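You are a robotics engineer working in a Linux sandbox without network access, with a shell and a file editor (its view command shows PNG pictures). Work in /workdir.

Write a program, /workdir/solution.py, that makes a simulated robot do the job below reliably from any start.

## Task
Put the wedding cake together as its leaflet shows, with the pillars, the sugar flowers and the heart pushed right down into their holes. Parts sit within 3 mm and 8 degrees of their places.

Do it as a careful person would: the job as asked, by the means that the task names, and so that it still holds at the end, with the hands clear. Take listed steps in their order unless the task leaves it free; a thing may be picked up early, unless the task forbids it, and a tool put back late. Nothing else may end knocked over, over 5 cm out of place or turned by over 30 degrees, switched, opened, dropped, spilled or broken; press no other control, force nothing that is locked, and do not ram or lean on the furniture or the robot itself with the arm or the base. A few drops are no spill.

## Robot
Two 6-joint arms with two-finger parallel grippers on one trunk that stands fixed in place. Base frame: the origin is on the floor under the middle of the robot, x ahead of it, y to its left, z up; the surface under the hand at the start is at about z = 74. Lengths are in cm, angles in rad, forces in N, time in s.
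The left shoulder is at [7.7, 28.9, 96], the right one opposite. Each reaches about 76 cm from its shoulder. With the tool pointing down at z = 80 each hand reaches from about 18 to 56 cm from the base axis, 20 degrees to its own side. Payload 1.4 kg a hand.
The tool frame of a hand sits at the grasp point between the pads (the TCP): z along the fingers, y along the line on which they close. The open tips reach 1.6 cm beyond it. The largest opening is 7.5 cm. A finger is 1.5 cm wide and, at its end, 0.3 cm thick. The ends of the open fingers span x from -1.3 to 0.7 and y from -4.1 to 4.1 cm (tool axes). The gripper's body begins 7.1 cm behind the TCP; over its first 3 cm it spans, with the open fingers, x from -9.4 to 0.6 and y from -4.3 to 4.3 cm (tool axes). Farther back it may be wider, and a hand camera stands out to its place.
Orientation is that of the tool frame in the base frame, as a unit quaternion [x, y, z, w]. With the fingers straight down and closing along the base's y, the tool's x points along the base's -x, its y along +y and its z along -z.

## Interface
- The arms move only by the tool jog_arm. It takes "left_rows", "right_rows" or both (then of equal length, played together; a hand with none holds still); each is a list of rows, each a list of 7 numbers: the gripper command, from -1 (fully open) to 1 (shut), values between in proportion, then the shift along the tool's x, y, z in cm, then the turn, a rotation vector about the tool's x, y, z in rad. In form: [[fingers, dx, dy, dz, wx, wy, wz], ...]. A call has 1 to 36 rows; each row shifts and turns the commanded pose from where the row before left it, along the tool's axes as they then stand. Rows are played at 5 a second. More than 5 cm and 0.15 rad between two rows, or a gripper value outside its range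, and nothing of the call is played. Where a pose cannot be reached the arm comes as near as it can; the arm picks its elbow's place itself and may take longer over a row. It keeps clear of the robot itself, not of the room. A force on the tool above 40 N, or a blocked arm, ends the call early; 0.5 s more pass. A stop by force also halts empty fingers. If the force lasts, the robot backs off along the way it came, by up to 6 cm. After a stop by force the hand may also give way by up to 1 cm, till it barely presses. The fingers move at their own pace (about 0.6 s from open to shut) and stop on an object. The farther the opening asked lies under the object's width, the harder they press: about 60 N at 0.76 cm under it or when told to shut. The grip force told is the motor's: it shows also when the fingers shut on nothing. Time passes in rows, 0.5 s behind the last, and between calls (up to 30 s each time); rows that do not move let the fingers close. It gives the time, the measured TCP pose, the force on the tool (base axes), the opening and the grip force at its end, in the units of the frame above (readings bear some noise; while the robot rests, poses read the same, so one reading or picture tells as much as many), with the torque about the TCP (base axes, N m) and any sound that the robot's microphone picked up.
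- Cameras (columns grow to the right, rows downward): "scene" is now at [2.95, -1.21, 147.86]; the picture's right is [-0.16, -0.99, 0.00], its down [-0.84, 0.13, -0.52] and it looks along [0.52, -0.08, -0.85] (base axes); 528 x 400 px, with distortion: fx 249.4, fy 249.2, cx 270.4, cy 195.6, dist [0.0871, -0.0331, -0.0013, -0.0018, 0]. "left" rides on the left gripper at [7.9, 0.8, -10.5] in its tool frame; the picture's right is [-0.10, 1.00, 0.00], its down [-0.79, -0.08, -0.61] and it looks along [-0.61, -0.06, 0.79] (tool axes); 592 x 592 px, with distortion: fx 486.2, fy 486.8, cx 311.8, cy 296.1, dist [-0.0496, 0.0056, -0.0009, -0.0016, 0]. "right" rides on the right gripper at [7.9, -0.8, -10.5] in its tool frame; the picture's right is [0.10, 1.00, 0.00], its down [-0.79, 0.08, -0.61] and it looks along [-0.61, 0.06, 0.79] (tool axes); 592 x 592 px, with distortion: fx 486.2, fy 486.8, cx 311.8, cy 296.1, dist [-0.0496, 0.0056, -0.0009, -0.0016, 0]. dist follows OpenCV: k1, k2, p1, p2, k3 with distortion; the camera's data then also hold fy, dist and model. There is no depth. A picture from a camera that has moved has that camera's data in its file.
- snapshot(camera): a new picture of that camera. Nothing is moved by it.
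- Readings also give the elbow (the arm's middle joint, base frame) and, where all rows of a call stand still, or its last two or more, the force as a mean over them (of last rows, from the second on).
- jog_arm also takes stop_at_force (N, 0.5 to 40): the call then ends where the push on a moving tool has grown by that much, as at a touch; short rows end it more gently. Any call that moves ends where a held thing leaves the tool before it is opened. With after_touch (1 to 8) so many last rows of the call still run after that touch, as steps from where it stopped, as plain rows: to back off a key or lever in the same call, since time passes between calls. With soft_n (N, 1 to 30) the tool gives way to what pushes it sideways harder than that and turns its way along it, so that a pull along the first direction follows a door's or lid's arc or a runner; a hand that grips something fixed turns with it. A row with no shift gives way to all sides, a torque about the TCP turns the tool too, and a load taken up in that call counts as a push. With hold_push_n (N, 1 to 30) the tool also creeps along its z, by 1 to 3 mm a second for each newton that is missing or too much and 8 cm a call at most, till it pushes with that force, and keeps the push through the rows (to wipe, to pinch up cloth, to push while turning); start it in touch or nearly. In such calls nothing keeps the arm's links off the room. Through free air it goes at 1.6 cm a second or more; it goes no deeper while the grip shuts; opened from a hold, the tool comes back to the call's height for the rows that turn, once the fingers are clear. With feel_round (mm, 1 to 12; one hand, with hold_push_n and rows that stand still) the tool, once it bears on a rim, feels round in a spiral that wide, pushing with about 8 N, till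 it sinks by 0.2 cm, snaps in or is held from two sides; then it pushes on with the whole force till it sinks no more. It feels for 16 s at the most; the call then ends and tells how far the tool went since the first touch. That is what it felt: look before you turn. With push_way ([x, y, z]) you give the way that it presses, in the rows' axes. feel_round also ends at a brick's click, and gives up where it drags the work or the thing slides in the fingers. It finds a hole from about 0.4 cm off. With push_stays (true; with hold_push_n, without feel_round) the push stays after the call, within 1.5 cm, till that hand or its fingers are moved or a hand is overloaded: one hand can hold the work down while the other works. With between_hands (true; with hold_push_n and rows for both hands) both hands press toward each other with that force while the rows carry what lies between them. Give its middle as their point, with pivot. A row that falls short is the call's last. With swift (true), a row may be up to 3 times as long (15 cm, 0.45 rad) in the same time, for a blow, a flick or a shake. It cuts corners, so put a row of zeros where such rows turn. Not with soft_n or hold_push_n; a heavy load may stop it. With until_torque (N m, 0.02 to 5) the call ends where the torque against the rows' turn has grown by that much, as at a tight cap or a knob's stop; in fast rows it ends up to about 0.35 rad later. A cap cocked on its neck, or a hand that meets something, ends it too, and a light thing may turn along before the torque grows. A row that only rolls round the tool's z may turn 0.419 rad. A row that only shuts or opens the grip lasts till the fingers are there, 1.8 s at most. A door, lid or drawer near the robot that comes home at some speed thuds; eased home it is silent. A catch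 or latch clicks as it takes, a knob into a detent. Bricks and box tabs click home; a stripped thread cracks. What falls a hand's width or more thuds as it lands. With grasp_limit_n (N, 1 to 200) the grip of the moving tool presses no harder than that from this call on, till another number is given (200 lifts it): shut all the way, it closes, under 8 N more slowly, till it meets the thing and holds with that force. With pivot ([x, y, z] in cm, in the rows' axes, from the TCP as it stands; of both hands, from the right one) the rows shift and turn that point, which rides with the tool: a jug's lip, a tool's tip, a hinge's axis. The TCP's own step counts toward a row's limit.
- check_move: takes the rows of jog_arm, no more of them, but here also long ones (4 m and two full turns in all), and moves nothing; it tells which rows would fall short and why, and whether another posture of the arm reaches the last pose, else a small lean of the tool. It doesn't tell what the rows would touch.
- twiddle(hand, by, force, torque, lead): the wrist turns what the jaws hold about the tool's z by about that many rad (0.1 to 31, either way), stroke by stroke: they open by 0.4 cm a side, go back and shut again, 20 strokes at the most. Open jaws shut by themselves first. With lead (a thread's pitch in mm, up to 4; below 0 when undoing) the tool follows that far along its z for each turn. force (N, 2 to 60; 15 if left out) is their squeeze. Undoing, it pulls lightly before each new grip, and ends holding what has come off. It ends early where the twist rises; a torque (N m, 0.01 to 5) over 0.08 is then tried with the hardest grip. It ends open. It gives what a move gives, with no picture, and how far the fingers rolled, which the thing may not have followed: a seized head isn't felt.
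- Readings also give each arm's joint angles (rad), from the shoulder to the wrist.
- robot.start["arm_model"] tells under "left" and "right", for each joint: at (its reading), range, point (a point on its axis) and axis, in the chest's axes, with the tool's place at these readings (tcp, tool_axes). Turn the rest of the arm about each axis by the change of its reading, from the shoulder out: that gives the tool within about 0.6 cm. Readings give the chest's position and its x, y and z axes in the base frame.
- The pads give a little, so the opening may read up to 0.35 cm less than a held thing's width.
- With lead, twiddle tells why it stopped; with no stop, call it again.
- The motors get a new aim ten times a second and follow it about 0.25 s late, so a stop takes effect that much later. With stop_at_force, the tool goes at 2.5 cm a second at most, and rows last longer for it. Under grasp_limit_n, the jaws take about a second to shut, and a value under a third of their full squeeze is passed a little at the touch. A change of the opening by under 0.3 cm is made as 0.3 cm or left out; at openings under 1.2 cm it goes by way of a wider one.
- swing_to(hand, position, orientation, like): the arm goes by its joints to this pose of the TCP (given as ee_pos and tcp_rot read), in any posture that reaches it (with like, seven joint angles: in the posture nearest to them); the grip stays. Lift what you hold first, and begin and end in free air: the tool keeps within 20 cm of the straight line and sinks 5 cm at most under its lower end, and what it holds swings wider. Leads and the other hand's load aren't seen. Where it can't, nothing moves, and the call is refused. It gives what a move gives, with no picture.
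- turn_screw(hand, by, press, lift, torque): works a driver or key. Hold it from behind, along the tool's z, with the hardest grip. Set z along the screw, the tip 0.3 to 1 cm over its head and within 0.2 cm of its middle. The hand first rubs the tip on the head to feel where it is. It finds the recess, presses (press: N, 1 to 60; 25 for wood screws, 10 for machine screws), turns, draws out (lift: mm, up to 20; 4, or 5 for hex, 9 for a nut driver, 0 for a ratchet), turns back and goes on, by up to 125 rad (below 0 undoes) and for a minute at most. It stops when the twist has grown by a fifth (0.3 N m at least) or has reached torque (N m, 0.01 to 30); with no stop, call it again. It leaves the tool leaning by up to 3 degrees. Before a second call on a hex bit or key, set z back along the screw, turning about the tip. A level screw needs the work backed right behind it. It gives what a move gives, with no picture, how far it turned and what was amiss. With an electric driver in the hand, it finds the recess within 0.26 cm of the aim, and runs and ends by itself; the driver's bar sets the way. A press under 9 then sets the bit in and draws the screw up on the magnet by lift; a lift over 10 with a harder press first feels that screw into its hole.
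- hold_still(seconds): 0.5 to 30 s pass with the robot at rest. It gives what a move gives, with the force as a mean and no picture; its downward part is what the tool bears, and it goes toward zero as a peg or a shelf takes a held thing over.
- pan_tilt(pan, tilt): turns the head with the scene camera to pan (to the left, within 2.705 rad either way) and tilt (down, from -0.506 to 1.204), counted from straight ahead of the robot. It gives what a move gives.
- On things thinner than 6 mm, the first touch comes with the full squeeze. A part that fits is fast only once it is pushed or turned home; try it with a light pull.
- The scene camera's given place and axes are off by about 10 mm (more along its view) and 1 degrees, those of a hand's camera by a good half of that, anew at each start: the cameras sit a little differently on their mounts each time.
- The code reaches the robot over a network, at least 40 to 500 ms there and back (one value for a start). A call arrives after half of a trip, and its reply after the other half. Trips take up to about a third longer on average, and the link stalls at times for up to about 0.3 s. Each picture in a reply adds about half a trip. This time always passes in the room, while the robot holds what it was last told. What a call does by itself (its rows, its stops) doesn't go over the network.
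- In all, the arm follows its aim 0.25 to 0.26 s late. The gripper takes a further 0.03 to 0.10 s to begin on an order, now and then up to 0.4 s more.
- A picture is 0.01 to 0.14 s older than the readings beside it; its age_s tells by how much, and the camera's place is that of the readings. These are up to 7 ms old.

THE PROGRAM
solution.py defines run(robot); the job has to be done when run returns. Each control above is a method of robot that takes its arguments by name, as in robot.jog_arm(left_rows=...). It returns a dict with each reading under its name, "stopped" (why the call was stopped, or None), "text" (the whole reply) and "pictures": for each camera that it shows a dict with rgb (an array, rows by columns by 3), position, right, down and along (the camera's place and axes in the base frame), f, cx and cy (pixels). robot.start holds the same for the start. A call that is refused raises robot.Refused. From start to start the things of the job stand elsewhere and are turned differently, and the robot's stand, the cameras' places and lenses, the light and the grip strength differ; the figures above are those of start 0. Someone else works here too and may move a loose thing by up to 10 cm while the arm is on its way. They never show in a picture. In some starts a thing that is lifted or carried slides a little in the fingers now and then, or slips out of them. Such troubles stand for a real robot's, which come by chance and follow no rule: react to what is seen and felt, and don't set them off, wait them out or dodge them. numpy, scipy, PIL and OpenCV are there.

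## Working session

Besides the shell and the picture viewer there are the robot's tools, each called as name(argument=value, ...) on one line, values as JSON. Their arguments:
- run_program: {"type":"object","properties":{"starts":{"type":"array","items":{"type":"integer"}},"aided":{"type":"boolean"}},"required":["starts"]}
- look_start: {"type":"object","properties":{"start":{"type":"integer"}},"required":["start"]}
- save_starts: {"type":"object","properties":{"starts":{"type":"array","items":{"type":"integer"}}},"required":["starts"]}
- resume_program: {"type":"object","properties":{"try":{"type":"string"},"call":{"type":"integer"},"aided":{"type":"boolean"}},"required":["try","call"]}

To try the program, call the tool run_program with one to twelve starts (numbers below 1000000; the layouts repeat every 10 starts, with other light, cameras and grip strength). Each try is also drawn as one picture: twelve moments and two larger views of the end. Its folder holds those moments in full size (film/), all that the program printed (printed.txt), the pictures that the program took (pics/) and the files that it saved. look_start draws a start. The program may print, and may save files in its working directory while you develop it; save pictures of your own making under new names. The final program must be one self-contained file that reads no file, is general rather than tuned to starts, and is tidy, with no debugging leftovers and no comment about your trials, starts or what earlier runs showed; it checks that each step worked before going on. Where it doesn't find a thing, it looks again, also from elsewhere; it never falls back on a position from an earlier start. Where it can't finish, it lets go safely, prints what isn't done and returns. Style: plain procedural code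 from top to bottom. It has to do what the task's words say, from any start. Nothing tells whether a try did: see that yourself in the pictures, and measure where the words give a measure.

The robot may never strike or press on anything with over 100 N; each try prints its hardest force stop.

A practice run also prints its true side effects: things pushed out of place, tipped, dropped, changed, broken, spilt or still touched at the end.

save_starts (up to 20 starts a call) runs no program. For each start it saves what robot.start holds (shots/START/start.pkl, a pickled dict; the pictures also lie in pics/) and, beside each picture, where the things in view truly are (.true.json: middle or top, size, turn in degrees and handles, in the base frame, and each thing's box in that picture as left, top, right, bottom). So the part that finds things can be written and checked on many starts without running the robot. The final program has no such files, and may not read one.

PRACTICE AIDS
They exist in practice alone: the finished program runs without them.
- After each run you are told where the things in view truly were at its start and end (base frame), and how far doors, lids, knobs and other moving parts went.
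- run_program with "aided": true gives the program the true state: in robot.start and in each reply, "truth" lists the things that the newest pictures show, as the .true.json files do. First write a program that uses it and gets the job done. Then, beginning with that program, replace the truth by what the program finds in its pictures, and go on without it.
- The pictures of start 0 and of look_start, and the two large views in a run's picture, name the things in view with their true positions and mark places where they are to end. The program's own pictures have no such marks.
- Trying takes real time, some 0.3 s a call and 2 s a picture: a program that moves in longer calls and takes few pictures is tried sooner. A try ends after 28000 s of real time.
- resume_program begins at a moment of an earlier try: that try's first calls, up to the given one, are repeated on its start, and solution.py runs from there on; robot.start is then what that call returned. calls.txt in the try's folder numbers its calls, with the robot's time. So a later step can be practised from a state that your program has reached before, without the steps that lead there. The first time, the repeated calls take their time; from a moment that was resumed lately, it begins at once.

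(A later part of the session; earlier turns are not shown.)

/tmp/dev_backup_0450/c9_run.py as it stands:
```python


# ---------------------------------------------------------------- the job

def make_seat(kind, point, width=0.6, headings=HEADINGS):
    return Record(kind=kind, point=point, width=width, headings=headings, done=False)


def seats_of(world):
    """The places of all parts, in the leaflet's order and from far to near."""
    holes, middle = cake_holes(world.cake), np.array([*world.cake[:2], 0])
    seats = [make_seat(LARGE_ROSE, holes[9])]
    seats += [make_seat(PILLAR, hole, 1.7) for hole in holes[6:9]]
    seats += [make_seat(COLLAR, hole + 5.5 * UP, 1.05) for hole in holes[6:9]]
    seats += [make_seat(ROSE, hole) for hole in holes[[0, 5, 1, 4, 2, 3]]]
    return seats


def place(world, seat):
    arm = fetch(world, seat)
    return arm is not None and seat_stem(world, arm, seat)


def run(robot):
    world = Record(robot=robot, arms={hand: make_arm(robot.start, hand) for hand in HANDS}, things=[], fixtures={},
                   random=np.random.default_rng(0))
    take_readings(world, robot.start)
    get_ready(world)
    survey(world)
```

```bash
cd /workdir; ls dev; wc -l dev/c*_*.py; cat dev/t_sw.py; cat dev/c7_aim.py
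```

```text
c15_parts.py
c1_kin.py
c2_move.py
c3_cal.py
c4_plan.py
c55_see.py
c5_grasp.py
c6_start.py
c7_aim.py
c85_seat.py
c8_fetch.py
c9_run.py
e30.py
e31.py
e32.py
e33.py
e34.py
e35.py
e36.py
e37.py
e38.py
e39.py
e40.py
e41.py
e42.py
e43.py
e44.py
e45.py
e46.py
e47.py
e48.py
e49.py
e50.py
e_tier.py
ed.py
ins.py
layouts.pkl
lg
mk10.py
mock.py
o
off.py
old
pt.py
pt2.py
pt3.py
sm
st
t_fl.py
t_sw.py
t_tr.py
t_yaw.py
x_dev.py
z_end.py
   101 dev/c15_parts.py
   158 dev/c1_kin.py
   218 dev/c2_move.py
   119 dev/c3_cal.py
   195 dev/c4_plan.py
   274 dev/c55_see.py
   107 dev/c5_grasp.py
   161 dev/c6_start.py
   202 dev/c7_aim.py
   342 dev/c85_seat.py
   245 dev/c8_fetch.py
    63 dev/c9_run.py
  2185 total
def swag_turn(view, tier, log=None):
    frame = frame_of(tier)
    facing = np.degrees(np.arctan2(*((view.pos - tier.foot) @ frame)[1::-1]))
    degrees, offs = facing + np.arange(-48, 48.1, 1.0), np.radians(np.arange(-15, 15, 0.5))
    heights = H0 - H1 * np.abs(np.sin(6 * (np.radians(degrees) - offs[:, None])))
    grey = np.log(cv2.GaussianBlur(view.rgb.mean(2), (0, 0), 0.8) + 10)
    ridge = np.abs(grey - cv2.medianBlur(np.float32(grey), 5)) if MODE == 0 else np.abs(cv2.GaussianBlur(grey, (0, 0), 2.5) - grey)
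    points = tier.foot + (ring(RAD, degrees) + heights[..., None] * UP) @ frame.T @ tier.squash
    scores = np.mean([np.minimum(sample(view, points + up * tier.axis, ridge), 0.05).mean(1) for up in (-0.08, 0, 0.08)], 0)
    wave = (scores - scores.mean()).clip(0) ** 2 @ np.exp(12j * offs)
    return np.angle(wave) / 12, scores.max() / np.median(scores)


# ---------------------------------------------------------------- measuring a held part

def sample(view, points, picture=None):
    """A picture's values at base-frame points (rows, columns, 3)."""
    pixels = project(view, points).astype(np.float32)
    picture = view.rgb if picture is None else picture
    return cv2.remap(picture.astype(np.float32), pixels[..., 0], pixels[..., 1], cv2.INTER_LINEAR)


def find_hole(view, hole, width, reach):
    """Where, on its level, a dark round hole shows near the place where it is expected; None if it doesn't."""
    step = width / 30
    reach *= norm(hole - view.pos) / max(view.pos[2] - hole[2], 1.0)
    span = step * np.arange(-int(reach / step) - 26, int(reach / step) + 27)
    points = hole + np.stack([*np.meshgrid(span, span), np.zeros((len(span), len(span)))], -1)
    grey = sample(view, points).mean(2)
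    radius = np.hypot(*np.mgrid[-24:25, -24:25])
    inside, outside = (np.float32(m / m.sum()) for m in (radius < 15, (radius > 15) & (radius < 23)))
    contrast = cv2.filter2D(np.log(grey + 10), -1, outside - inside)
    rays = unit(points - view.pos)
    aside = norm(np.cross(rays, hole - view.pos)) * norm(hole - view.pos) / max(view.pos[2] - hole[2], 1.0) / reach
    best = np.unravel_index(np.where(aside < 1, contrast * (1 - 0.3 * aside ** 2), 0).argmax(), grey.shape)
    if contrast[best] < 0.25 or grey[norm(points - points[best]) < 0.6 * width].min() == 0:
        return None
    weight = np.maximum(contrast - 0.8 * contrast[best], 0) * (norm(points - points[best]) < width / 2)
    return (points * weight[..., None]).sum((0, 1)) / weight.sum()


def hole_shift(view, holes, width, reach):
    """How far, across the line of sight, these holes are from where the picture shows them; None if none shows."""
    shifts = []
    for hole in holes:
        seen = find_hole(view, hole, width, reach) if view.pos[2] > hole[2] + 2.5 else None
        if seen is not None:
            ray = unit(seen - view.pos)
            shifts.append(hole - seen - ray * ((hole - seen) @ ray))
    if not shifts:
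        return None
    typical = min(shifts, key=lambda shift: norm(shifts - shift).sum() + 0.5 * norm(shift))
    return np.mean([shift for shift in shifts if norm(shift - typical) < 0.25], 0)


def tier_shift(view, tier):
    """How far the middle tier is from its supposed place, going by the holes in its top, if they show."""
    spokes = BUD_HOLES @ frame_of(tier).T
    error = hole_shift(view, tier.foot + spokes, 0.6, 1.2)
    if error is None:
        return np.zeros(3)
    seen = [(spoke, find_hole(view, tier.foot + spoke - error, 0.6, 0.45)) for spoke in spokes]
    seen = [(spoke, unit(hole - view.pos)) for spoke, hole in seen if hole is not None]
    if len(seen) < 2:
        return -error
    spokes, rays = map(np.array, zip(*seen))

    def misses(x):
        holes = tier.foot + x[:3] + spokes @ turn(2, x[3]).T
        return np.append(np.cross(rays, holes - view.pos) / 0.03, x / [0.4, 0.4, 0.4, 0.03])

    shift = least_squares(misses, np.append(-error, 0)).x[:3]
    return -error + np.clip(shift + error, -0.5, 0.5)


def seen_from(thing, view):
    """The view with its camera's pose given in the thing's own frame."""
    frame = frame_of(thing)
    return Record(**dict(vars(view), pos=(view.pos - thing.foot) @ frame, rot=frame.T @ view.rot))


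def tier_turn(tier, views):
    """By how much the middle tier is turned from its supposed yaw, going by the holes in its top; None if none shows."""
    seen, total = [], 0
    for view in views:
        _, places, widths = holes_on_level(seen_from(tier, view), BUD_HOLES[0, 2])
        spokes = places @ [1, 1j, 0]
        seen.append(spokes[(np.abs(np.abs(spokes) - 4.5) < 0.8) & (np.abs(np.log(widths / 0.6)) < 0.5)])
    rough = np.angle(-np.sum(np.concatenate(seen) ** 3)) / 3
    holes = BUD_HOLES @ [1, 1j, 0] * np.exp(1j * rough)
    for spokes in seen:
        which, hole = np.nonzero(np.abs(spokes[:, None] - holes) < 1.0)
        total += spokes[which] @ holes[hole].conj() - spokes[which].sum() * holes[hole].conj().sum() / (len(hole) + 0.02)
    return rough + np.angle(total) if abs(total) > 0.1 else None


def held_turn(tier, view):
    """The same for the tier in the hand, whose dowel is midway between the fingers, from that hand's camera."""
    frame, local = frame_of(tier), seen_from(tier, view)
    squash, tool = frame.T @ tier.squash @ frame, frame.T @ view.tool_rot
    aside = tool[:, 1] * (((view.tool_pos - tier.foot) @ frame - tier.grip * UP) @ tool[:, 1])
    nearest = BUD_HOLES[np.argsort(norm(BUD_HOLES - local.pos))[:2]]
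    seen = [(hole, find_hole(local, squash @ hole + aside, 0.6, 1.0)) for hole in nearest]
    seen = [(hole, unit(place - local.pos)) for hole, place in seen if place is not None]
    if not seen:
        return 0.0
    holes, rays = map(np.array, zip(*seen))

    def misses(x):
        spokes = holes * [1, 1, 0] @ turn(2, x[3]).T
        places = tool @ x[:3] + aside + holes * UP + np.cross([*x[5:], 0], spokes) \
            + spokes @ (squash + x[4] * np.outer(tool[:, 1], tool[:, 1]))
        off = np.cross(rays, places - local.pos) / 0.04
        return np.append(off / (1 + norm(off)[:, None] ** 2 / 9) ** 0.25, x / [0.3, 0.06, 0.3, 0.1, 0.04, 0.03, 0.03])

    return least_squares(misses, np.zeros(7)).x[3]


def outline_of(view, thing, foot, axis):
    """Pixels along the outline of the thing's lower end, but for its top, and the outline's direction at each."""
    circles = np.vstack([ring(radius, np.arange(0, 360, 6)) + height * UP for height, radius in thing.kind.edge])
    pixels = project(view, foot + circles @ tipped_to(axis).T)
    starts = cv2.convexHull(np.float32(pixels), returnPoints=False)[:, 0]
    ends = np.roll(starts, -1)
    sides = pixels[ends] - pixels[starts]
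    lengths = norm(sides) * (np.minimum(starts, ends) < len(pixels) - 60) * np.where(np.maximum(starts, ends) < 60, 1.7, 1)
    marks = np.linspace(0, lengths.sum(), 92)[1:-1]
    which = np.searchsorted(np.cumsum(lengths), marks)
    share = (np.cumsum(lengths)[which] - marks) / lengths[which]
    return pixels[ends[which]] - share[:, None] * sides[which], np.arctan2(*sides[which].T[::-1])


def shifted_means(pictures, pixels, slack):
    """The mean of the pictures, each at its pixel, for each shift of all the pixels. The pictures have a margin."""
    size = 2 * slack + 1
    corners = np.rint(pixels + slack + 1).clip(0, len(pictures[0]) - size).astype(int)
    return sum(picture[row:row + size, column:column + size] for picture, (column, row) in zip(pictures, corners)) / len(pixels)


def trace(view, thing, reach):
    """Find the thing's outline near where it is expected: its shift across the line of sight, its axis, and how clear it is.

    With a wide reach, a stem may also have swung about the place where it is gripped.
    """
    kind, ray = thing.kind, unit(thing.foot - view.pos)
    pivot, swing = (thing.grip, 0.6) if reach > 0.9 and kind.edge is STEM else (0.0, 0.2)
    tilts, slack = np.arange(-swing, swing + 0.01, 0.025), int(reach * view.matrix[0, 0] / norm(thing.foot - view.pos)) + 2
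    down, right = np.gradient(cv2.GaussianBlur(np.log(view.rgb + np.float32(10)), (0, 0), 0.8), axis=(0, 1))
    edges = [np.pad(np.sqrt(norm(down * np.cos(angle) - right * np.sin(angle)).clip(0, 0.12)), 2 * slack + 1, constant_values=0.08)
             for angle in np.arange(8) * np.pi / 8]
    foreign, own = (np.pad(np.float32(colours(view) & colour > 0), 2 * slack + 1) for colour in (GREEN | LEAF | DARK, kind.spot[0]))

    def strength(pixels, angles):
        return shifted_means([edges[int(round(angle * 8 / np.pi)) % 8] for angle in angles], pixels, slack)

    axes = rotation(np.outer(tilts, ray)) @ thing.axis
    feet, scores = thing.foot + pivot * (thing.axis - axes), []
    for foot, axis in zip(feet, axes):
        pixels, angles = outline_of(view, thing, foot, axis)
        core = project(view, foot + np.outer(np.linspace(0.3, kind.edge[-1][0], 12), axis))
        across = (core[-1] - core[0]) @ [[0, 1], [-1, 0]]
        first, second = (strength(pixels[half], angles[half]) for half in np.split(np.argsort(pixels @ across), 2))
        score = (first + second) / 2 - 0.1 * np.abs(first - second)
        score -= 0.1 * shifted_means([foreign] * 30, 0.6 * pixels[::3] + 0.4 * core[6], slack)
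        if kind is not COLLAR:
            score -= 0.3 * strength(core, [np.arctan2(*across[::-1])] * 12)
        if pivot and kind in FLOWERS:
            head = project(view, foot + turned((2.5, 0.4), (2.9, 0.7)) @ tipped_to(axis).T)
            score += 0.1 * np.minimum(shifted_means([own] * len(head), head, slack), 0.55)
        scores.append(score)
    steps = np.stack(np.meshgrid(*[np.arange(-slack, slack + 1)] * 2), -1)
    scores = np.array(scores) - 0.035 * (norm(steps) / slack) ** 2 - 0.015 * (tilts[:, None, None] / swing) ** 2
    places = project(view, feet)[:, None, None] + steps
    best = np.unravel_index(scores.argmax(), scores.shape)
    weights = np.maximum(scores - scores[best] + 0.012, 0) * (norm(places - places[best]) < 4)
    seen = unit(straighten(view, (weights[..., None] * places).sum((0, 1, 2)) / weights.sum())[0] @ view.rot.T)
    return view.pos + seen * norm(thing.foot - view.pos) - thing.foot, unit(weights.sum((1, 2)) @ axes), scores[best] - np.median(scores)


def pink_ends(view, points, way, reach):
    """How far along this way from each point the picture turns from pink to something else, and how clearly."""
    steps = np.arange(-reach - 0.5, reach + 0.3, 0.025)
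    signs = np.select([colours(view) & (PINK | RED) > 0, colours(view) > 0], [1, -1], 0)
    seen = sample(view, points[:, None] + steps[:, None] * way, signs)
    drops = np.array([np.correlate(line, np.append(np.full(20, 0.025), np.full(12, -0.5 / 12))) for line in seen])
    offsets = steps[20:len(drops[0]) + 20] - 0.012
    return offsets[(drops - 0.1 * (offsets / reach) ** 2).argmax(1)], drops.max(1)


def trace_ribbon(view, tier, reach):
    """Find a tier by its ribbon: its shift across the line of sight, its axis, and how clear it is."""
    (height, radius), axis = tier.kind.ribbon, tier.axis
    middle = tier.foot + height * axis
    ray = unit(middle - view.pos)
    side = unit(np.cross(axis, ray))
    for _ in range(3):
        frame = tier.squash @ tipped_to(axis)
        eye = np.linalg.solve(frame, view.pos - middle)
        angles = np.arctan2(eye[1], eye[0]) + np.arccos(min(radius / norm(eye[:2]), 0.9)) * np.linspace(-1, 1, 41)
        arc = ring(radius, np.degrees(angles)) @ frame.T
        rises, clear = pink_ends(view, middle + arc[3:-3], axis, reach)
        design = np.column_stack([np.ones(35), -arc[3:-3]])
        fit = least_squares(lambda x: np.append((design @ x - rises) * (clear > 0.7), 1.5 * x[1:]),
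                            np.zeros(4), loss="soft_l1", f_scale=0.04).x
        middle, axis = middle + fit[0] * axis, unit(axis + fit[1:])
        ends = [pink_ends(view, middle + end - np.outer(np.linspace(0.25, 0.65, 5), axis), np.sign(end @ side) * side, reach)
                for end in arc[[0, -1]]]
        widening = [np.median(offsets) for offsets, _ in ends]
        middle = middle + side * np.sign(arc[0] @ side) * (widening[0] - widening[1]) / 2
    shift = middle - height * axis - tier.foot
    clarity = min(np.median(clear), *(np.median(drops) for _, drops in ends)) * (abs(sum(widening)) < 0.7)
    DEV.wide = sum(widening)  #D
    return shift - ray * (shift @ ray), axis, clarity - 0.55
```

```bash
cd /workdir; cat dev/c85_seat.py
```

```text
# ---------------------------------------------------------------- aiming a held part at its seat

HOVER = 1.1


def carried(world, arm, foot, axis):
    """The tool's pose in which its load has this foot and axis, and the yaw of its seat if that matters."""
    thing = held(arm)
    period = 2 * np.pi / thing.kind.turns
    off = (thing.yaw - world.cake[2] + period / 2) % period - period / 2
    rot = tipped_to(axis) @ turn(2, thing.yaw - off * (period > 1)) @ arm.load.frame.T
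    return foot - rot @ arm.load.foot, rot


def in_the_open(world, point, eyes):
    """How widely the lines of sight from these places to the point pass the parts on the cake."""
    way = point + unit(eyes - point)[..., None, :] * np.arange(1.0, 16, 0.5)[:, None]
    return distance_to(solids_of(world, [thing for thing in world.things if thing.seated]), way).min(-1)


def come_over(world, arm, seat):
    """Bring the held part upright over its seat. Tells whether it got there."""
    load = arm.load
    rots = turn(2, world.cake[2] + np.linspace(0, 2 * np.pi, load.kind.turns, endpoint=False)) @ load.frame.T
    hover = seat.point + 1.5 * UP
    scores = seat_scores(world, arm, seat, load.foot, rots) \
        + 0.6 * np.clip(in_the_open(world, hover, hover + rots @ (arm.cam_pos - load.foot)) - 0.8, -1, 0)
    park(world, other_arm(world, arm))
    best = travel_to_best(world, arm, joints_for(arm, seat.point + 2.4 * UP - rots @ load.foot, rots), scores)
    say('  over', best is not None and (scores[best], np.degrees(np.arctan2(*rots[best, 1::-1, 2]))), 't', world.reply['time_s'])  #D
    load.known, load.anchored, world.watching = np.eye(3), False, False
    return best is not None and holds(arm)


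def in_picture(arm, q, points):
    """The share of the points that the arm's camera shows, clear of its fingers, in each of these postures."""
    pos, rot = true_pose(arm, q)
    local = ((points - pos[:, None]) @ rot - arm.cam_pos) @ arm.cam_rot
    x, y = np.abs(local[..., 0] / local[..., 2]), local[..., 1] / local[..., 2]
    return ((x < 0.52) & (y > -0.55) & ((y < -0.17) | (x < 0.18) & (y < 0.15))).mean(1)


def watch(world, arm, seat):
    """Bring the other hand's camera to where it best adds to what is known of the load's place."""
    watcher, (height, radius) = other_arm(world, arm), seat.kind.edge[-1]
    watcher.grip = -1.0
    target = seat.point + 0.5 * UP
    q, rays, distances = viewpoints(world, watcher, target, 18 + radius, 34 + radius)
    doubt = np.einsum("ni,ij,nj->n", rays, arm.load.known, rays) ** -0.5
    points = np.vstack([seat.marks, seat.point + turned((HOVER, radius), (HOVER + height, radius))])
    room = np.minimum(open_view(world, watcher, target, rays), open_view(world, watcher, target + UP, rays) + 0.3)
    scores = np.interp(room, (-2, 0.45, 1.3), (-12, 2, 3)) - 0.07 * distances + 0.5 * ease_of(q) \
        - 3 * np.abs(rays[:, 2] + seat.steepness) - np.log(doubt / doubt.min(initial=9)) + 4 * in_picture(watcher, q, points) - 3
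    middles, radii = arm_balls(arm, arm.q, arm.gap)
    in_the_way = between_arms(arm_balls(watcher, q, 7.5), (middles - (seat.travel + 2) * UP, radii)) < 5.5
    behind = target + rays * (TABLE_Z + 1 - target[2] - HOVER) / rays[:, 2:] + HOVER * UP
    scores -= 4 * in_the_way + (distance_to(world.fixtures["leaflet"], behind) < 0.9)
    for ray in arm.load.rays:
        scores -= 1.5 * np.exp(-(norm(rays - ray) / 0.4) ** 2)
    best = travel_to_best(world, watcher, q, scores)
    say('  watch', best is not None and (rays[best], distances[best], scores[best]), 't', world.reply['time_s'])  #D
    world.watching, world.view_shift = best is not None, None
    arm.load.rays += [rays[best]] if world.watching else []


def blur(load, by):
    """The load's place has become less sure by so much."""
    load.known = np.linalg.inv(np.linalg.inv(load.known) + by ** 2 * np.eye(3))


def doubt_of(load):
    return np.linalg.eigvalsh(np.linalg.inv(load.known)[:2, :2])[1] ** 0.5


def learn(arm, ways, amounts, errors):
    """Take in that the load's foot lies by these amounts farther along these directions than was thought."""
    ways = ways / errors[:, None]
    arm.load.known = arm.load.known + ways.T @ ways
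    arm.load.foot = arm.load.foot + np.linalg.solve(arm.load.known, ways.T @ (amounts / errors)) @ arm.rot


def hides(thing, view, point):
    """Whether the thing's lower end comes between the camera and the point."""
    height, radius = thing.kind.edge[-1]
    local = (point + np.outer(np.arange(0, 15, 0.2), unit(view.pos - point)) - thing.foot) @ frame_of(thing)
    return ((norm(local[:, :2]) < radius) & (local[:, 2] > thing.kind.edge[0][0] - 0.15) & (local[:, 2] < height)).any()


def sight(world, arm, eye, seat, reach):
    """Measure the held part against the holes at its seat in one picture. Gives how far off it was thought to be."""
    load, thing = arm.load, held(arm)
    if eye is arm and load.kind not in TIERS and in_the_open(world, thing.foot + 0.4 * UP, arm.pos + arm.rot @ arm.cam_pos) < 0.3:
        say('    sight hidden')  #D
        return 0.0
    view = look(world, eye)
    if eye is arm and load.kind is MIDDLE_TIER:
        off = held_turn(thing, view)
        keep(view, 'yaw', thing=dev_thing(thing), squash=thing.squash); say('    turn', off and np.degrees(off), 'yaw', np.degrees(thing.yaw + (off or 0)), dev_truth(world, thing))  #D
        load.frame = load.frame @ turn(2, off)
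        return 0.0
    error = None if eye is arm else world.view_shift
    if error is None:
        error = hole_shift(view, [mark for mark in seat.marks if not hides(thing, view, mark)], seat.width, 0.9)
    if error is not None:
        view.pos, load.anchored = view.pos + error, True
        if eye is not arm:
            world.view_shift = error
    shift, axis, clarity = (trace_ribbon if load.kind in TIERS else trace)(view, thing, reach)
    keep(view, 'sight', guess=dev_thing(thing), squash=thing.squash, fit=(thing.foot + shift, axis), marks=seat.marks, width=seat.width, reach=reach, anchored=error is not None)  #D
    if clarity > 0.1 and (error is not None or reach > 0.9):
        ray = unit(thing.foot - view.pos)
        side = unit(np.cross(axis, ray))
        ways = np.array([side, np.cross(ray, side)])
        learn(arm, ways, ways @ shift, np.array([0.03, 0.05 + 0.03 * load.kind.edge[-1][1]]) + 0.22 * (error is None))
        share = 0.5 if eye is arm and reach < 0.9 else 0.8
        load.frame = rotation(share * np.cross(thing.axis, axis) @ arm.rot) @ load.frame
    say('    sight', eye.name[0], error, float(clarity), 'moved', shift, 'tip', held(arm).foot - seat.point, 'axis', held(arm).axis)  #D
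    return norm(held(arm).foot - thing.foot)


def measure(world, arm, seat, reach, viewpoints_left):
    """Measure the held part with both hands' cameras, from further viewpoints while it is in doubt or seems far off.

    Gives the last correction.
    """
    correction = sight(world, arm, arm, seat, reach)
    for moves in range(viewpoints_left + 1):
        if moves or not world.watching:
            watch(world, arm, seat)
        if world.watching:
            correction = sight(world, arm, other_arm(world, arm), seat, reach)
        if correction > 0.8 and moves < viewpoints_left:
            reach = 1.0
            blur(arm.load, 0.6)
            sight(world, arm, arm, seat, reach)
        elif doubt_of(arm.load) < 0.1:
            break
    return correction


def sinking_way(arm):
    """Where the load's foot goes for each cm that it rises when only the shoulder turns."""
    lever = levers(arm, arm.load.foot)[:, 1]
    return lever / lever[2]


def sink(world, arm, z, press):
    """Lower the load's foot to this height and press on a little, by the shoulder alone so that it keeps its aim."""
    lead = (arm.trail * strain(arm, arm.q))[1]
    for extra in (0.0, 0.4):
        depth = held(arm).foot[2] - z + press + extra
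        step = -depth / levers(arm, arm.load.foot)[2, 1]
        shares = np.append(np.linspace(0, 1, int(abs(depth) / 0.55) + 3)[1:], [1, 1])
        play(world, arm, arm.q + np.outer(np.append(step * shares + lead, step), np.eye(6)[1]))
        if held(arm).foot[2] < z + 0.12:
            break


def aim(world, arm, seat, landing, axis):
    """Hold the part so that it will sink to this place with this axis. Tells whether it is known to be there."""
    load, correction = arm.load, 0.0
    slide(world, arm, *carried(world, arm, landing + (HOVER + 0.6) * sinking_way(arm), axis), 0.25)
    blur(load, 0.2)
    for step in range(8):
        correction = measure(world, arm, seat, 1.0 if doubt_of(load) > 0.3 or correction > 0.6 else 0.5, 2 if step < 3 else 0)
        foot = held(arm).foot
        goal = landing + sinking_way(arm) * np.clip(foot[2] - landing[2], HOVER - 0.3, HOVER + 0.3)
        pos, rot = carried(world, arm, goal, axis)
        twist = rotvec(rot @ arm.rot.T)
        say('   aim', step, 'miss', foot - goal, 'twist', twist, 'doubt', doubt_of(load), dev_truth(world, held(arm)))  #D
        if not holds(arm) or step and not load.anchored:
            return False
        if norm(twist[:2]) > 0.2 and clearance(world, arm, joints_for(arm, pos, rot), arm.gap) < 0.3:
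            return False
        if step < 4 and norm(twist / [0.06, 0.06, 0.008 * load.kind.turns]) > 1:
            slide(world, arm, pos, rot, 0.25)
            blur(load, 0.12 + 0.5 * norm(twist))
        elif norm(foot - goal) < 0.08 + 0.01 * step and correction < 0.3:
            break
        else:
            nudge(world, arm, load.foot, landing + sinking_way(arm) * HOVER, 0.05, 0.25, 3)
            blur(load, 0.04 + correction / 2)
    return doubt_of(load) < 0.3 and norm(foot - goal) < 0.3


# ---------------------------------------------------------------- putting a part in its seat

def lower(world, arm, foot):
    slide(world, arm, foot - arm.rot @ arm.load.foot, arm.rot, 0.15, touching=True)


def push_home(world, arm, seat):
    """Push the part down, harder each time, till it is as deep as it should be."""
    bottom = seat.point - seat.travel * UP
    for beyond in (0.5,) if seat.kind is COLLAR else (0.5, 1.2, 2.5):
        lower(world, arm, bottom - beyond * UP)
        say('  push', held(arm).foot - bottom, arm.force, arm.gap, dev_truth(world, make_thing(seat.kind, bottom)))  #D
        if held(arm).foot[2] < bottom[2] + 0.2:
            break


def fit_stem(world, arm, seat, point):
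    """Put a stem or a pillar into its hole. Tells whether it went in."""
    if not aim(world, arm, seat, point, UP):
        return False
    sink(world, arm, point[2], 0.45)
    lower(world, arm, point - 1.3 * UP)
    say('  probe', held(arm).foot - seat.point, arm.force, dev_truth(world, held(arm)))  #D
    if held(arm).foot[2] > point[2] - 0.6:
        return False
    push_home(world, arm, seat)
    return True


def fit_collar(world, arm, seat, point):
    """Hook a collar's low edge beside the pillar's top, swing it against the pillar and tip it down over it."""
    low = arm.side * unit(levers(arm, arm.load.foot)[:, 0])
    slanted = unit(UP + 0.25 * low)
    if not aim(world, arm, seat, point + 0.3 * low - 0.07 * unit(arm.rot[:, 2] * [1, 1, 0]), slanted):
        return False
    sink(world, arm, point[2] - 0.1, 0.35)
    say('  sunk', held(arm).foot - seat.point, dev_truth(world, make_thing(COLLAR, seat.point)))  #D
    lever, lead = levers(arm, arm.load.foot), arm.trail * strain(arm, arm.q)
    swing, drop = -arm.side * (0.9 / norm(lever[:, 0]) + lead[0]), -0.6 / lever[2, 1] + lead[1]
    shares = np.clip(np.arange(1, 10)[:, None] / [4, 3] - [0, 1.5], 0, 1)
    play(world, arm, arm.q + shares * [swing, drop] @ np.eye(2, 6))
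    glide(world, arm, [joints_for(arm, *carried(world, arm, point - push * low - depth * UP, axis))
                       for push, depth, axis in ((0.4, 0.7, slanted), (0.3, 1.1, UP), (0.0, 1.3, UP))], 0.15, touching=True)
    say('  tipped', held(arm).foot - seat.point, arm.force, dev_truth(world, held(arm)))  #D
    if held(arm).foot[2] > point[2] - 0.6:
        return False
    push_home(world, arm, seat)
    return True


def fit_middle_tier(world, arm, seat, point):
    """Slant the tier and put two pegs into their pillars, then let it tip level between loosened fingers."""
    low = max(unit(BUD_HOLES * [1, 1, 0]) @ turn(2, world.cake[2]).T, key=lambda way: abs(way @ arm.rot[:, 1]))
    slanted = unit(UP + 0.17 * low)
    landing = point + 2.3 * (low - norm(held(arm).squash @ arm.rot[:, 1]) * tipped_to(slanted) @ low)
    if not aim(world, arm, seat, landing, slanted):
        return False
    T = lambda s: (keep(look(world, other_arm(world, arm)), 'tier'), say('  ', s, held(arm).foot - landing, arm.force, arm.gap, dev_truth(world, make_thing(MIDDLE_TIER, seat.point - UP))))  #D
    sink(world, arm, landing[2] - 0.65, 0.15)
    T('sunk')  #D
    if held(arm).foot[2] > landing[2] - 0.4:
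        return False
    pos, rot, arm.weight = arm.pos, arm.rot, 0.0
    leaning_on = arm.q + joints_for(arm, pos + low, rot) - joints_for(arm, pos, rot)
    play(world, arm, [leaning_on])
    T('preload')  #D
    arm.grip = 1 - 1.45 / 3.75
    play(world, arm, [leaning_on] * 14)
    T('caged')  #D
    for way in (1.4, 2.0, 2.6):
        slide(world, arm, pos - way * low, rot, 0.15, touching=True)
        view = look(world, other_arm(world, arm))
        view.pos = view.pos + (0 if world.view_shift is None else world.view_shift)
        axis = trace_ribbon(view, make_thing(MIDDLE_TIER, seat.point - 0.9 * UP), 1.2)[1]
        T(('level', axis))  #D
        if axis @ low < 0.05:
            break
    return True


def fit_top_tier(world, arm, seat, point):
    """Bring the top tier's hole right onto the end of the dowel. Once let go, it slides down by itself."""
    if not aim(world, arm, seat, seat.point, UP):
        return False
    sink(world, arm, seat.point[2] + 0.1, 0.05)
    keep(look(world, other_arm(world, arm)), 'tier'); say('  sunk', held(arm).foot - seat.point, arm.force, dev_truth(world, make_thing(TOP_TIER, seat.point)))  #D
    return norm((held(arm).foot - seat.point)[:2]) < 0.17 + 0.4 * norm(point - seat.point)


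def shows_ribbon(view, tier):
    """Whether the picture shows pink where the tier's ribbon faces the camera."""
    height, radius = tier.kind.ribbon
    facing = np.degrees(np.arctan2(*(view.pos - tier.foot)[1::-1]))
    points = tier.foot + ring(radius, facing + np.linspace(-50, 50, 15)) + (height - np.array([0.4, 0.7, 1.0]))[:, None, None] * UP
    return sample(view, points, colours(view) & (PINK | RED) > 0).mean() > 0.3


def shows_in_place(view, thing, slack):
    """Whether the picture shows the part upright in its place, at most so much too high."""
    if thing.kind.holes:
        holes, width = thing.foot + thing.kind.holes[0] @ frame_of(thing).T, thing.kind.holes[1]
        errors = [hole_shift(view, [hole], width, 1.2) for hole in holes]
        level = all(error is not None for error in errors) and np.ptp(errors, axis=0)[2] < 0.35
        say('  holes', errors)  #D
        shift = -np.mean(errors, 0) if level else None
        if level and thing.kind is TOP_TIER and not shows_ribbon(view, make_thing(TOP_TIER, thing.foot + shift)):
            shift = None
    else:
        shift, quality, _ = match(view, thing, 1.2)
        say('  quality', quality, _)  #D
        shift = shift if quality > 0.25 else None
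    keep(view, 'sits', thing=dev_thing(thing)); say('  SITS', shift, dev_truth(DEV, thing))  #D
    return shift is not None and shift[2] < slack and norm(shift) < 0.9


def sits(world, arm, thing):
    """Whether the part is seen to be down in its place: by the other hand's camera, or else from further sides."""
    watcher = other_arm(world, arm)
    if world.watching and world.view_shift is not None:
        view = look(world, watcher)
        view.pos = view.pos + world.view_shift
        if shows_in_place(view, thing, 0.3):
            return True
    arm.grip = -1.0
    return any(shows_in_place(view, thing, 0.4) for eye in (watcher, arm, watcher)
               for view in look_round(world, eye, grip_point(thing), 20 + thing.kind.spot[1], 2, thing, 0.4))


def put(world, arm, seat):
    """Put the held part in its seat, trying a little to the side if it won't go. Tells whether it sits there."""
    kind = seat.kind
    fit = {COLLAR.name: fit_collar, MIDDLE_TIER.name: fit_middle_tier, TOP_TIER.name: fit_top_tier}.get(kind.name, fit_stem)
    if not come_over(world, arm, seat):
        return False
    for attempt in range(7):
        entered = fit(world, arm, seat, seat.point + ring(0.1 * attempt ** 0.5 * (attempt > 1), [137.5 * attempt])[0])
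        say('  TRY', attempt, held(arm).foot - seat.point, 'IN' if entered else 'out', arm.gap, 't', world.reply['time_s'])  #D
        if entered:
            left, rot = held(arm), arm.rot
            let_go(world, arm, 2.5 if kind is MIDDLE_TIER else 1.0)
            thing = make_thing(kind, seat.point - kind.depth * UP, UP, world.cake[2])
            world.things.append(thing)
            thing.seated = sits(world, arm, thing)
            if thing.seated:
                return True
            forget(world, thing)
            say('  TAKE BACK')  #D
            if not (grip(world, arm, left, rot, in_sight=False) and come_over(world, arm, seat)):
                return False
        elif not (holds(arm) and arm.load.anchored) or held(arm).axis[2] < 0.95 and not come_over(world, arm, seat):
            return False
        else:
            world.watching = False
        blur(arm.load, 0.4)
    return False
```

```bash
cd /workdir; cat dev/c8_fetch.py dev/c9_run.py
```

```text
# ---------------------------------------------------------------- fetching a part

def forget(world, thing):
    world.things = [other for other in world.things if other is not thing]


def loose(world, kind):
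    return [thing for thing in world.things if thing.kind is kind and not thing.seated]


def at_risk(world, thing):
    """Whether a loose part lies on the cake or on the edge of the flower block, from where it may fall."""
    beside_block = distance_to([(*world.fixtures["block"][0][:-1], 999)], middle_of(thing) + 200 * UP)
    return thing.foot[2] > CAKE_TOP - 1 or abs(beside_block) < 0.6 * thing.kind.spot[1]


def look_round(world, arm, target, distance, count, without=None, steepness=0.8):
    """Pictures of the target from sides that differ as much as they can."""
    park(world, other_arm(world, arm))
    q, rays, distances = viewpoints(world, arm, target, distance, distance + 12)
    scores = 2 * np.minimum(open_view(world, arm, target, rays, without), 0.8) - 0.07 * distances + 0.5 * ease_of(q) \
        - 2 * np.abs(rays[:, 2] + steepness) + 3
    views = []
    while len(views) < count:
        best = travel_to_best(world, arm, q, scores - 0.2 * norm(q - arm.q))
        if best is None:
            break
        views.append(look(world, arm))
        scores -= 3 * np.exp(-(norm(rays - rays[best]) / 0.55) ** 2)
    return views


def inspect(world, arm, thing):
    """Look closely at how a part lies. Gives it as it is now, or None if it isn't there."""
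    arm.grip = -1.0
    views = look_round(world, arm, middle_of(thing), 18 + 1.5 * thing.kind.spot[1], 3, thing)
    forget(world, thing)
    seen = fit_thing(world, make_thing(thing.kind, thing.foot, thing.axis, thing.yaw), views, 2.0) if views else None
    for v in views: keep(v, 'inspect', thing=dev_thing(seen))  #D
    say('  inspect', arm.name, dev_thing(seen), 'was', middle_of(thing), dev_truth(world, seen))  #D
    if not seen or seen.quality < 0.3 or any(overlap(seen, other) for other in world.things):
        world.refuted.append(thing)
        return None
    if seen.kind is MIDDLE_TIER:
        seen.yaw = tier_turn(make_thing(MIDDLE_TIER, seen.foot), views)
        say('  yaw', seen.yaw and np.degrees(seen.yaw))  #D
        if seen.yaw is None:
            return None
    world.things.append(seen)
    return seen


def holds(arm):
    """Whether the fingers are stopped at about the width of their load."""
    least, most = arm.load.widths
    return max(least - 0.4, 0.2) < arm.gap < 1.15 * most + 0.3


def let_go(world, arm, extra=1.0):
    """Ease off, open the fingers a little and draw back along them."""
    arm.load, arm.weight = None, 0.0
    play(world, arm, [arm.q])
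    set_opening(world, arm, arm.gap + extra)
    slide(world, arm, arm.pos - 4.5 * arm.rot[:, 2], arm.rot, 0.35)


def pinch_dowel(world, arm):
    """Shut the fingers on the middle tier's dowel: hard enough to carry it, but so that the cake keeps no dent.

    They open again at once if they press too hard, or if they stall at the first touch, which tends to end that way.
    """
    limit, needed, touch = MIDDLE_TIER.squeeze + 0.7 * world.slips, 5.0 + 0.7 * world.slips, 1.055
    for attempt in range(14):
        set_opening(world, arm, (5.5, 3.1, 4.6, 4.2)[attempt % 4], grasp_limit_n=200)
        wait(world, 0.5)
        set_opening(world, arm, 0, grasp_limit_n=min(limit, 10))
        forces = [arm.squeeze]
        log = ['%.2f/%.1f' % (arm.gap, arm.squeeze)]  #D
        if arm.gap > max(touch, 0.92 + arm.squeeze / 79) and (attempt < 7 or arm.squeeze > 6.3):
            say('  pinch', *log, 'hangs')  #D
            continue
        too_hard = arm.squeeze > 13 and arm.gap < touch - 0.17
        while len(forces) < 5 and not too_hard:
            wait(world, 0.5)
            too_hard = arm.squeeze > 19 or arm.squeeze > 13 and (arm.gap < 0.9 or forces[-1] > 13)
            forces.append(arm.squeeze)
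            log.append('%.2f/%.1f' % (arm.gap, arm.squeeze))  #D
        say('  pinch', *log)  #D
        if too_hard:
            touch -= 0.03
        elif np.mean(forces[-2:]) > needed:
            return
        else:
            limit, needed = limit + 0.7, needed - 0.3
    set_opening(world, arm, 2.6)


def reach_for(world, arm, thing, rot, in_sight):
    """Bring the open fingers round the part, correcting by the hand's own camera. Tells whether they are there."""
    tried = any(norm(place - grip_point(thing)) < 1 for place, _ in arm.failed)
    for back in (2.0, 0.0):
        if in_sight:
            view = look(world, arm)
            shift, quality, _ = match(view, thing, 1.0)
            if quality < (0.08 if tried else 0.25) and back:
                keep(view, 'last', thing=dev_thing(thing)); say('  last look FAILS', shift, quality, _)  #D
                return False
            shift = tier_shift(view, thing) if thing.kind is MIDDLE_TIER else shift * (quality > 0.25)
            keep(view, 'last', thing=dev_thing(thing)); say('  last look', shift, quality, _)  #D
            thing.foot = thing.foot + shift
        slide(world, arm, grip_point(thing) - rot @ PINCH - back * rot[:, 2], rot, 0.25)
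    miss = nudge(world, arm, PINCH, grip_point(thing), 0.12, 0.15, 4)
    say('  at grip', -miss, arm.force)  #D
    if norm(miss) > 0.6:
        let_go(world, arm, 0)
    return norm(miss) <= 0.6


def grip(world, arm, thing, rot, in_sight=True):
    """Take the part and lift it clear. Tells whether the hand holds it."""
    kind = thing.kind
    arm.grip = 1 - open_gap(thing) / 3.75
    if not (park(world, other_arm(world, arm))
            and travel(world, arm, joints_for(arm, grip_point(thing) - rot @ PINCH - 4.5 * rot[:, 2], rot))
            and reach_for(world, arm, thing, rot, in_sight)):
        say('  not reached')  #D
        return False
    if kind is MIDDLE_TIER:
        pinch_dowel(world, arm)
    else:
        set_opening(world, arm, 0, grasp_limit_n=kind.squeeze)
        wait(world, 1.5 if kind in TIERS else 0.5)
    frame = rot.T @ frame_of(thing)
    pinch = (thing.foot + thing.grip * thing.axis - arm.pos) @ arm.rot * [1, 0, 1]
    arm.load = Record(kind=kind, foot=pinch - thing.grip * frame[:, 2], frame=frame, widths=thing.widths, rays=[])
    if holds(arm):
        arm.weight = kind.weight
        top, rot = arm.pos + lift_for(world, thing) * UP, arm.rot
        slide(world, arm, top + 0.5 * UP, rot, 0.25)
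        if arm.pos[2] < top[2] - 0.5:
            slide(world, arm, top + 1.5 * UP, rot, 0.25)
    keep(look(world, arm), 'lifted'); say('  lifted gap', arm.gap, arm.squeeze, 'lean', np.arctan2(-frame[0, 2], -frame[2, 2]), 'pinch', pinch, dev_truth(world, held(arm)))  #D
    if holds(arm):
        forget(world, thing)
        return True
    world.slips += kind is MIDDLE_TIER and arm.weight > 0 and world.slips < 2
    let_go(world, arm, open_gap(thing) - arm.gap)
    return False


def free_spots(world, room):
    """Places on the table with so much room round them, spread over it."""
    points = grid_around(*world.cake[:2], 24, 55)[::3, ::3].reshape(-1, 3) + TABLE_Z * UP
    inside = np.array([cv2.pointPolygonTest(world.table, tuple(point[:2]), True) for point in points])
    solids = [(*solid[:-1], 999) for solid in solids_of(world, world.things)]
    spare = np.minimum(distance_to(solids, points + 200 * UP), inside - 1) - room
    scores = np.where(spare > 0, np.minimum(spare, 2.5) - 0.1 * norm(points[:, :2] - [32, 0]), -99)
    spots = []
    while len(spots) < 10 and scores.max() > -99:
        spots.append(points[scores.argmax()])
        scores[norm(points - spots[-1]) < 7] = -99
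    return spots


def lay_down(world, arm, merits):
    """Put the held part on the table so that it can be taken anew, in a better way."""
    load, kind = arm.load, arm.load.kind
    headings, leans = (a.ravel() for a in np.meshgrid(HEADINGS[::2], np.radians(np.arange(-50, 66, 5.0))))
    rest = np.pi / 2 if kind in (HEART, PILLAR) else LYING * (kind in FLOWERS)
    rots = np.vstack([leaning(headings, leans), turn(2, HEADINGS) @ load.frame.T])
    axes, width = rots @ load.frame[:, 2], load.widths[1]
    tilts = np.arccos(axes[:, 2].clip(-1, 1))
    points = np.vstack([points for _, points in kind.looks] + [0 * UP]) - kind.middle * UP
    heights = 0.15 - np.array([(points @ tipped_to(axis)[2]).min() for axis in axes])
    middle, options = load.foot + kind.middle * load.frame[:, 2], []
    for spot in free_spots(world, kind.spot[1] + 1.8):
        pos = spot + heights[:, None] * UP - rots @ middle
        room = rate(world, arm, pos, rots, ((0, 0, width + 1.5), (3, 0, width), (0, 4.5, width + 1.5)))
        scores = np.where(room < 0.8, -99, 0.3 * room - 3 * np.abs(tilts - rest + 0.1 * (kind in FLOWERS)))
        for _ in range(6 if rest else 1):
            best = scores.argmax()
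            if scores[best] < -50:
                break
            way = unit(axes[best] * [1, 1, 0])
            thing = posed(make_thing(kind, spot), np.sin(rest) * way + np.cos(rest) * UP, np.arctan2(way[1], way[0]))
            thing.foot[2] += resting_height(world, thing) - middle_of(thing)[2]
            options.append((scores[best] + max(best_grasp(world, thing, merits).score, -2), thing, pos[best], rots[best]))
            scores[unit(axes * [1, 1, 0]) @ way > 0.8] = -99
    if options:
        scores, things, pos, rots = zip(*options)
        best = travel_to_best(world, arm, joints_for(arm, np.array(pos) + 3 * UP, np.array(rots)), np.array(scores) - max(scores))
        if best is not None:
            slide(world, arm, pos[best] + 0.5 * UP, rots[best], 0.3)
            nudge(world, arm, 0 * UP, pos[best], 0.4, 0.12, 3)
            say('  lay down', dev_thing(things[best]), 'score', scores[best], 'tilt', np.degrees(np.arccos((rots[best] @ load.frame)[2, 2])), 'n', len(options), arm.pos - pos[best])  #D
            let_go(world, arm, 1.5)
            world.things.append(things[best])
            return
    say('  NO LAY DOWN', len(options))  #D
    let_go(world, arm)


def plan_fetch(world, things, merits):
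    """The best grip on any of these parts: one that leads to the seat (`direct`), or else one for laying it down anew."""
    for rank, planner in enumerate((lambda world, thing: best_grasp(world, thing, merits), grasp_to_lay_down, grasp_in_corner)):
        plan = max((planner(world, thing) for thing in things), key=lambda plan: plan.score)
        plan.direct, plan.rank = rank == 0, rank
        if plan.score > 0:
            break
    return plan


def fetch(world, seat):
    """Get a part for the seat into a hand that can put it there. Gives that arm, or None."""
    kind, merits = seat.kind, seat_merits(world, seat)
    say('FETCH', kind.name, seat.point, {h: m.max(1).round(1) for h, m in merits.items()})  #D
    for _ in range(10):
        for _ in range(2):
            if not loose(world, kind):
                find_again(world, kind)
        things = loose(world, kind)
        if not things:
            break
        plan = plan_fetch(world, [thing for thing in things if at_risk(world, thing)] or things, merits)
        arm = plan.arm if plan.score > -4 else world.arms[HANDS[int(plan.thing.foot[1] < 0)]]
        thing, rank = inspect(world, arm, plan.thing), plan.rank
        if not thing:
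            find_again(world, kind, middle_of(plan.thing))
            continue
        plan = plan_fetch(world, [thing], merits)
        if plan.rank > rank and plan_fetch(world, loose(world, kind), merits).rank < plan.rank:
            continue
        say('  plan', plan.score, plan.rank, plan.score > -4 and plan.arm.name + str(plan.rank or '') + 's' * (plan.grip == 1), 't', world.reply['time_s'])  #D
        if plan.score > -4:
            thing.grip, thing.widths = plan.grip, plan.widths
            if grip(world, plan.arm, thing, plan.rot):
                if plan.direct:
                    return plan.arm
                lay_down(world, plan.arm, merits)
            else:
                plan.arm.failed.append((grip_point(thing), plan.rot))
            thing.grip, thing.widths = kind.grip, kind.widths
    return None


# ---------------------------------------------------------------- the job

def make_seat(kind, point, marks=None, width=0.6, steepness=0.45):
    """A place for a part: where its foot goes in, and the holes by which that place is recognised."""
    return Record(kind=kind, point=point, marks=np.array([point]) if marks is None else marks, width=width,
                  steepness=steepness, travel={COLLAR.name: 3.0, TOP_TIER.name: 0.3}.get(kind.name, kind.depth))


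def seats_of(world):
    """The places of all parts, in the leaflet's order and from far to near."""
    holes, middle = cake_holes(world.cake), np.array([*world.cake[:2], 0])
    bores = holes[6:9] + (PILLAR_TOP - CAKE_TOP) * UP
    bud_holes = middle + MIDDLE_TOP * UP + BUD_HOLES * [1, 1, 0] @ turn(2, world.cake[2]).T
    return [make_seat(LARGE_ROSE, holes[9]),
            *[make_seat(PILLAR, hole, width=1.7) for hole in holes[6:9]],
            *[make_seat(COLLAR, bore, width=1.05, steepness=0.4) for bore in bores],
            *[make_seat(ROSE, hole) for hole in holes[[0, 5, 1, 4, 2, 3]]],
            make_seat(MIDDLE_TIER, middle + PILLAR_TOP * UP, bores, 1.05, 0.22),
            make_seat(TOP_TIER, middle + DOWEL_TOP * UP, bud_holes, steepness=0.35),
            *[make_seat(BUD, hole) for hole in bud_holes],
            make_seat(HEART, middle + SUMMIT * UP)]


def place(world, number):
    """Fill a seat, starting over where something goes wrong. Tells whether its part is seen to sit in it."""
    for _ in range(4):
        for arm in world.arms.values():
            take_over(world, arm)
        seat = seats_of(world)[number]
        arm = fetch(world, seat)
        if arm is None:
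            break
        if put(world, arm, seat):
            return True
        last_place = arm.pos
        say('  PUT FAILED', bool(arm.load), arm.gap)  #D
        if arm.load and holds(arm):
            slide(world, arm, arm.pos + 2.5 * UP, arm.rot, 0.25)
            lay_down(world, arm, seat_merits(world, seat))
        arm.load, arm.weight, arm.grip = None, 0.0, -1.0
        follow_cake(world)
        find_again(world, seat.kind, last_place)
    return False


def run(robot):
    world = Record(robot=robot, arms={hand: make_arm(robot.start, hand) for hand in HANDS}, things=[], fixtures={},
                   refuted=[], slips=0, random=np.random.default_rng(0))
    take_readings(world, robot.start)
    if not get_ready(world):
        print("Nothing is done: the bottom tier was not found.")
        return
    survey(world)
    names = [seat.kind.name for seat in seats_of(world)]
    done = 0
    while done < len(names) and place(world, done):
        done += 1
    for arm in world.arms.values():
        arm.grip = -1.0
        park(world, arm)
    print("Not put in place: " + ", ".join(names[done:]) + "." if done < len(names) else "The cake is put together.")
```

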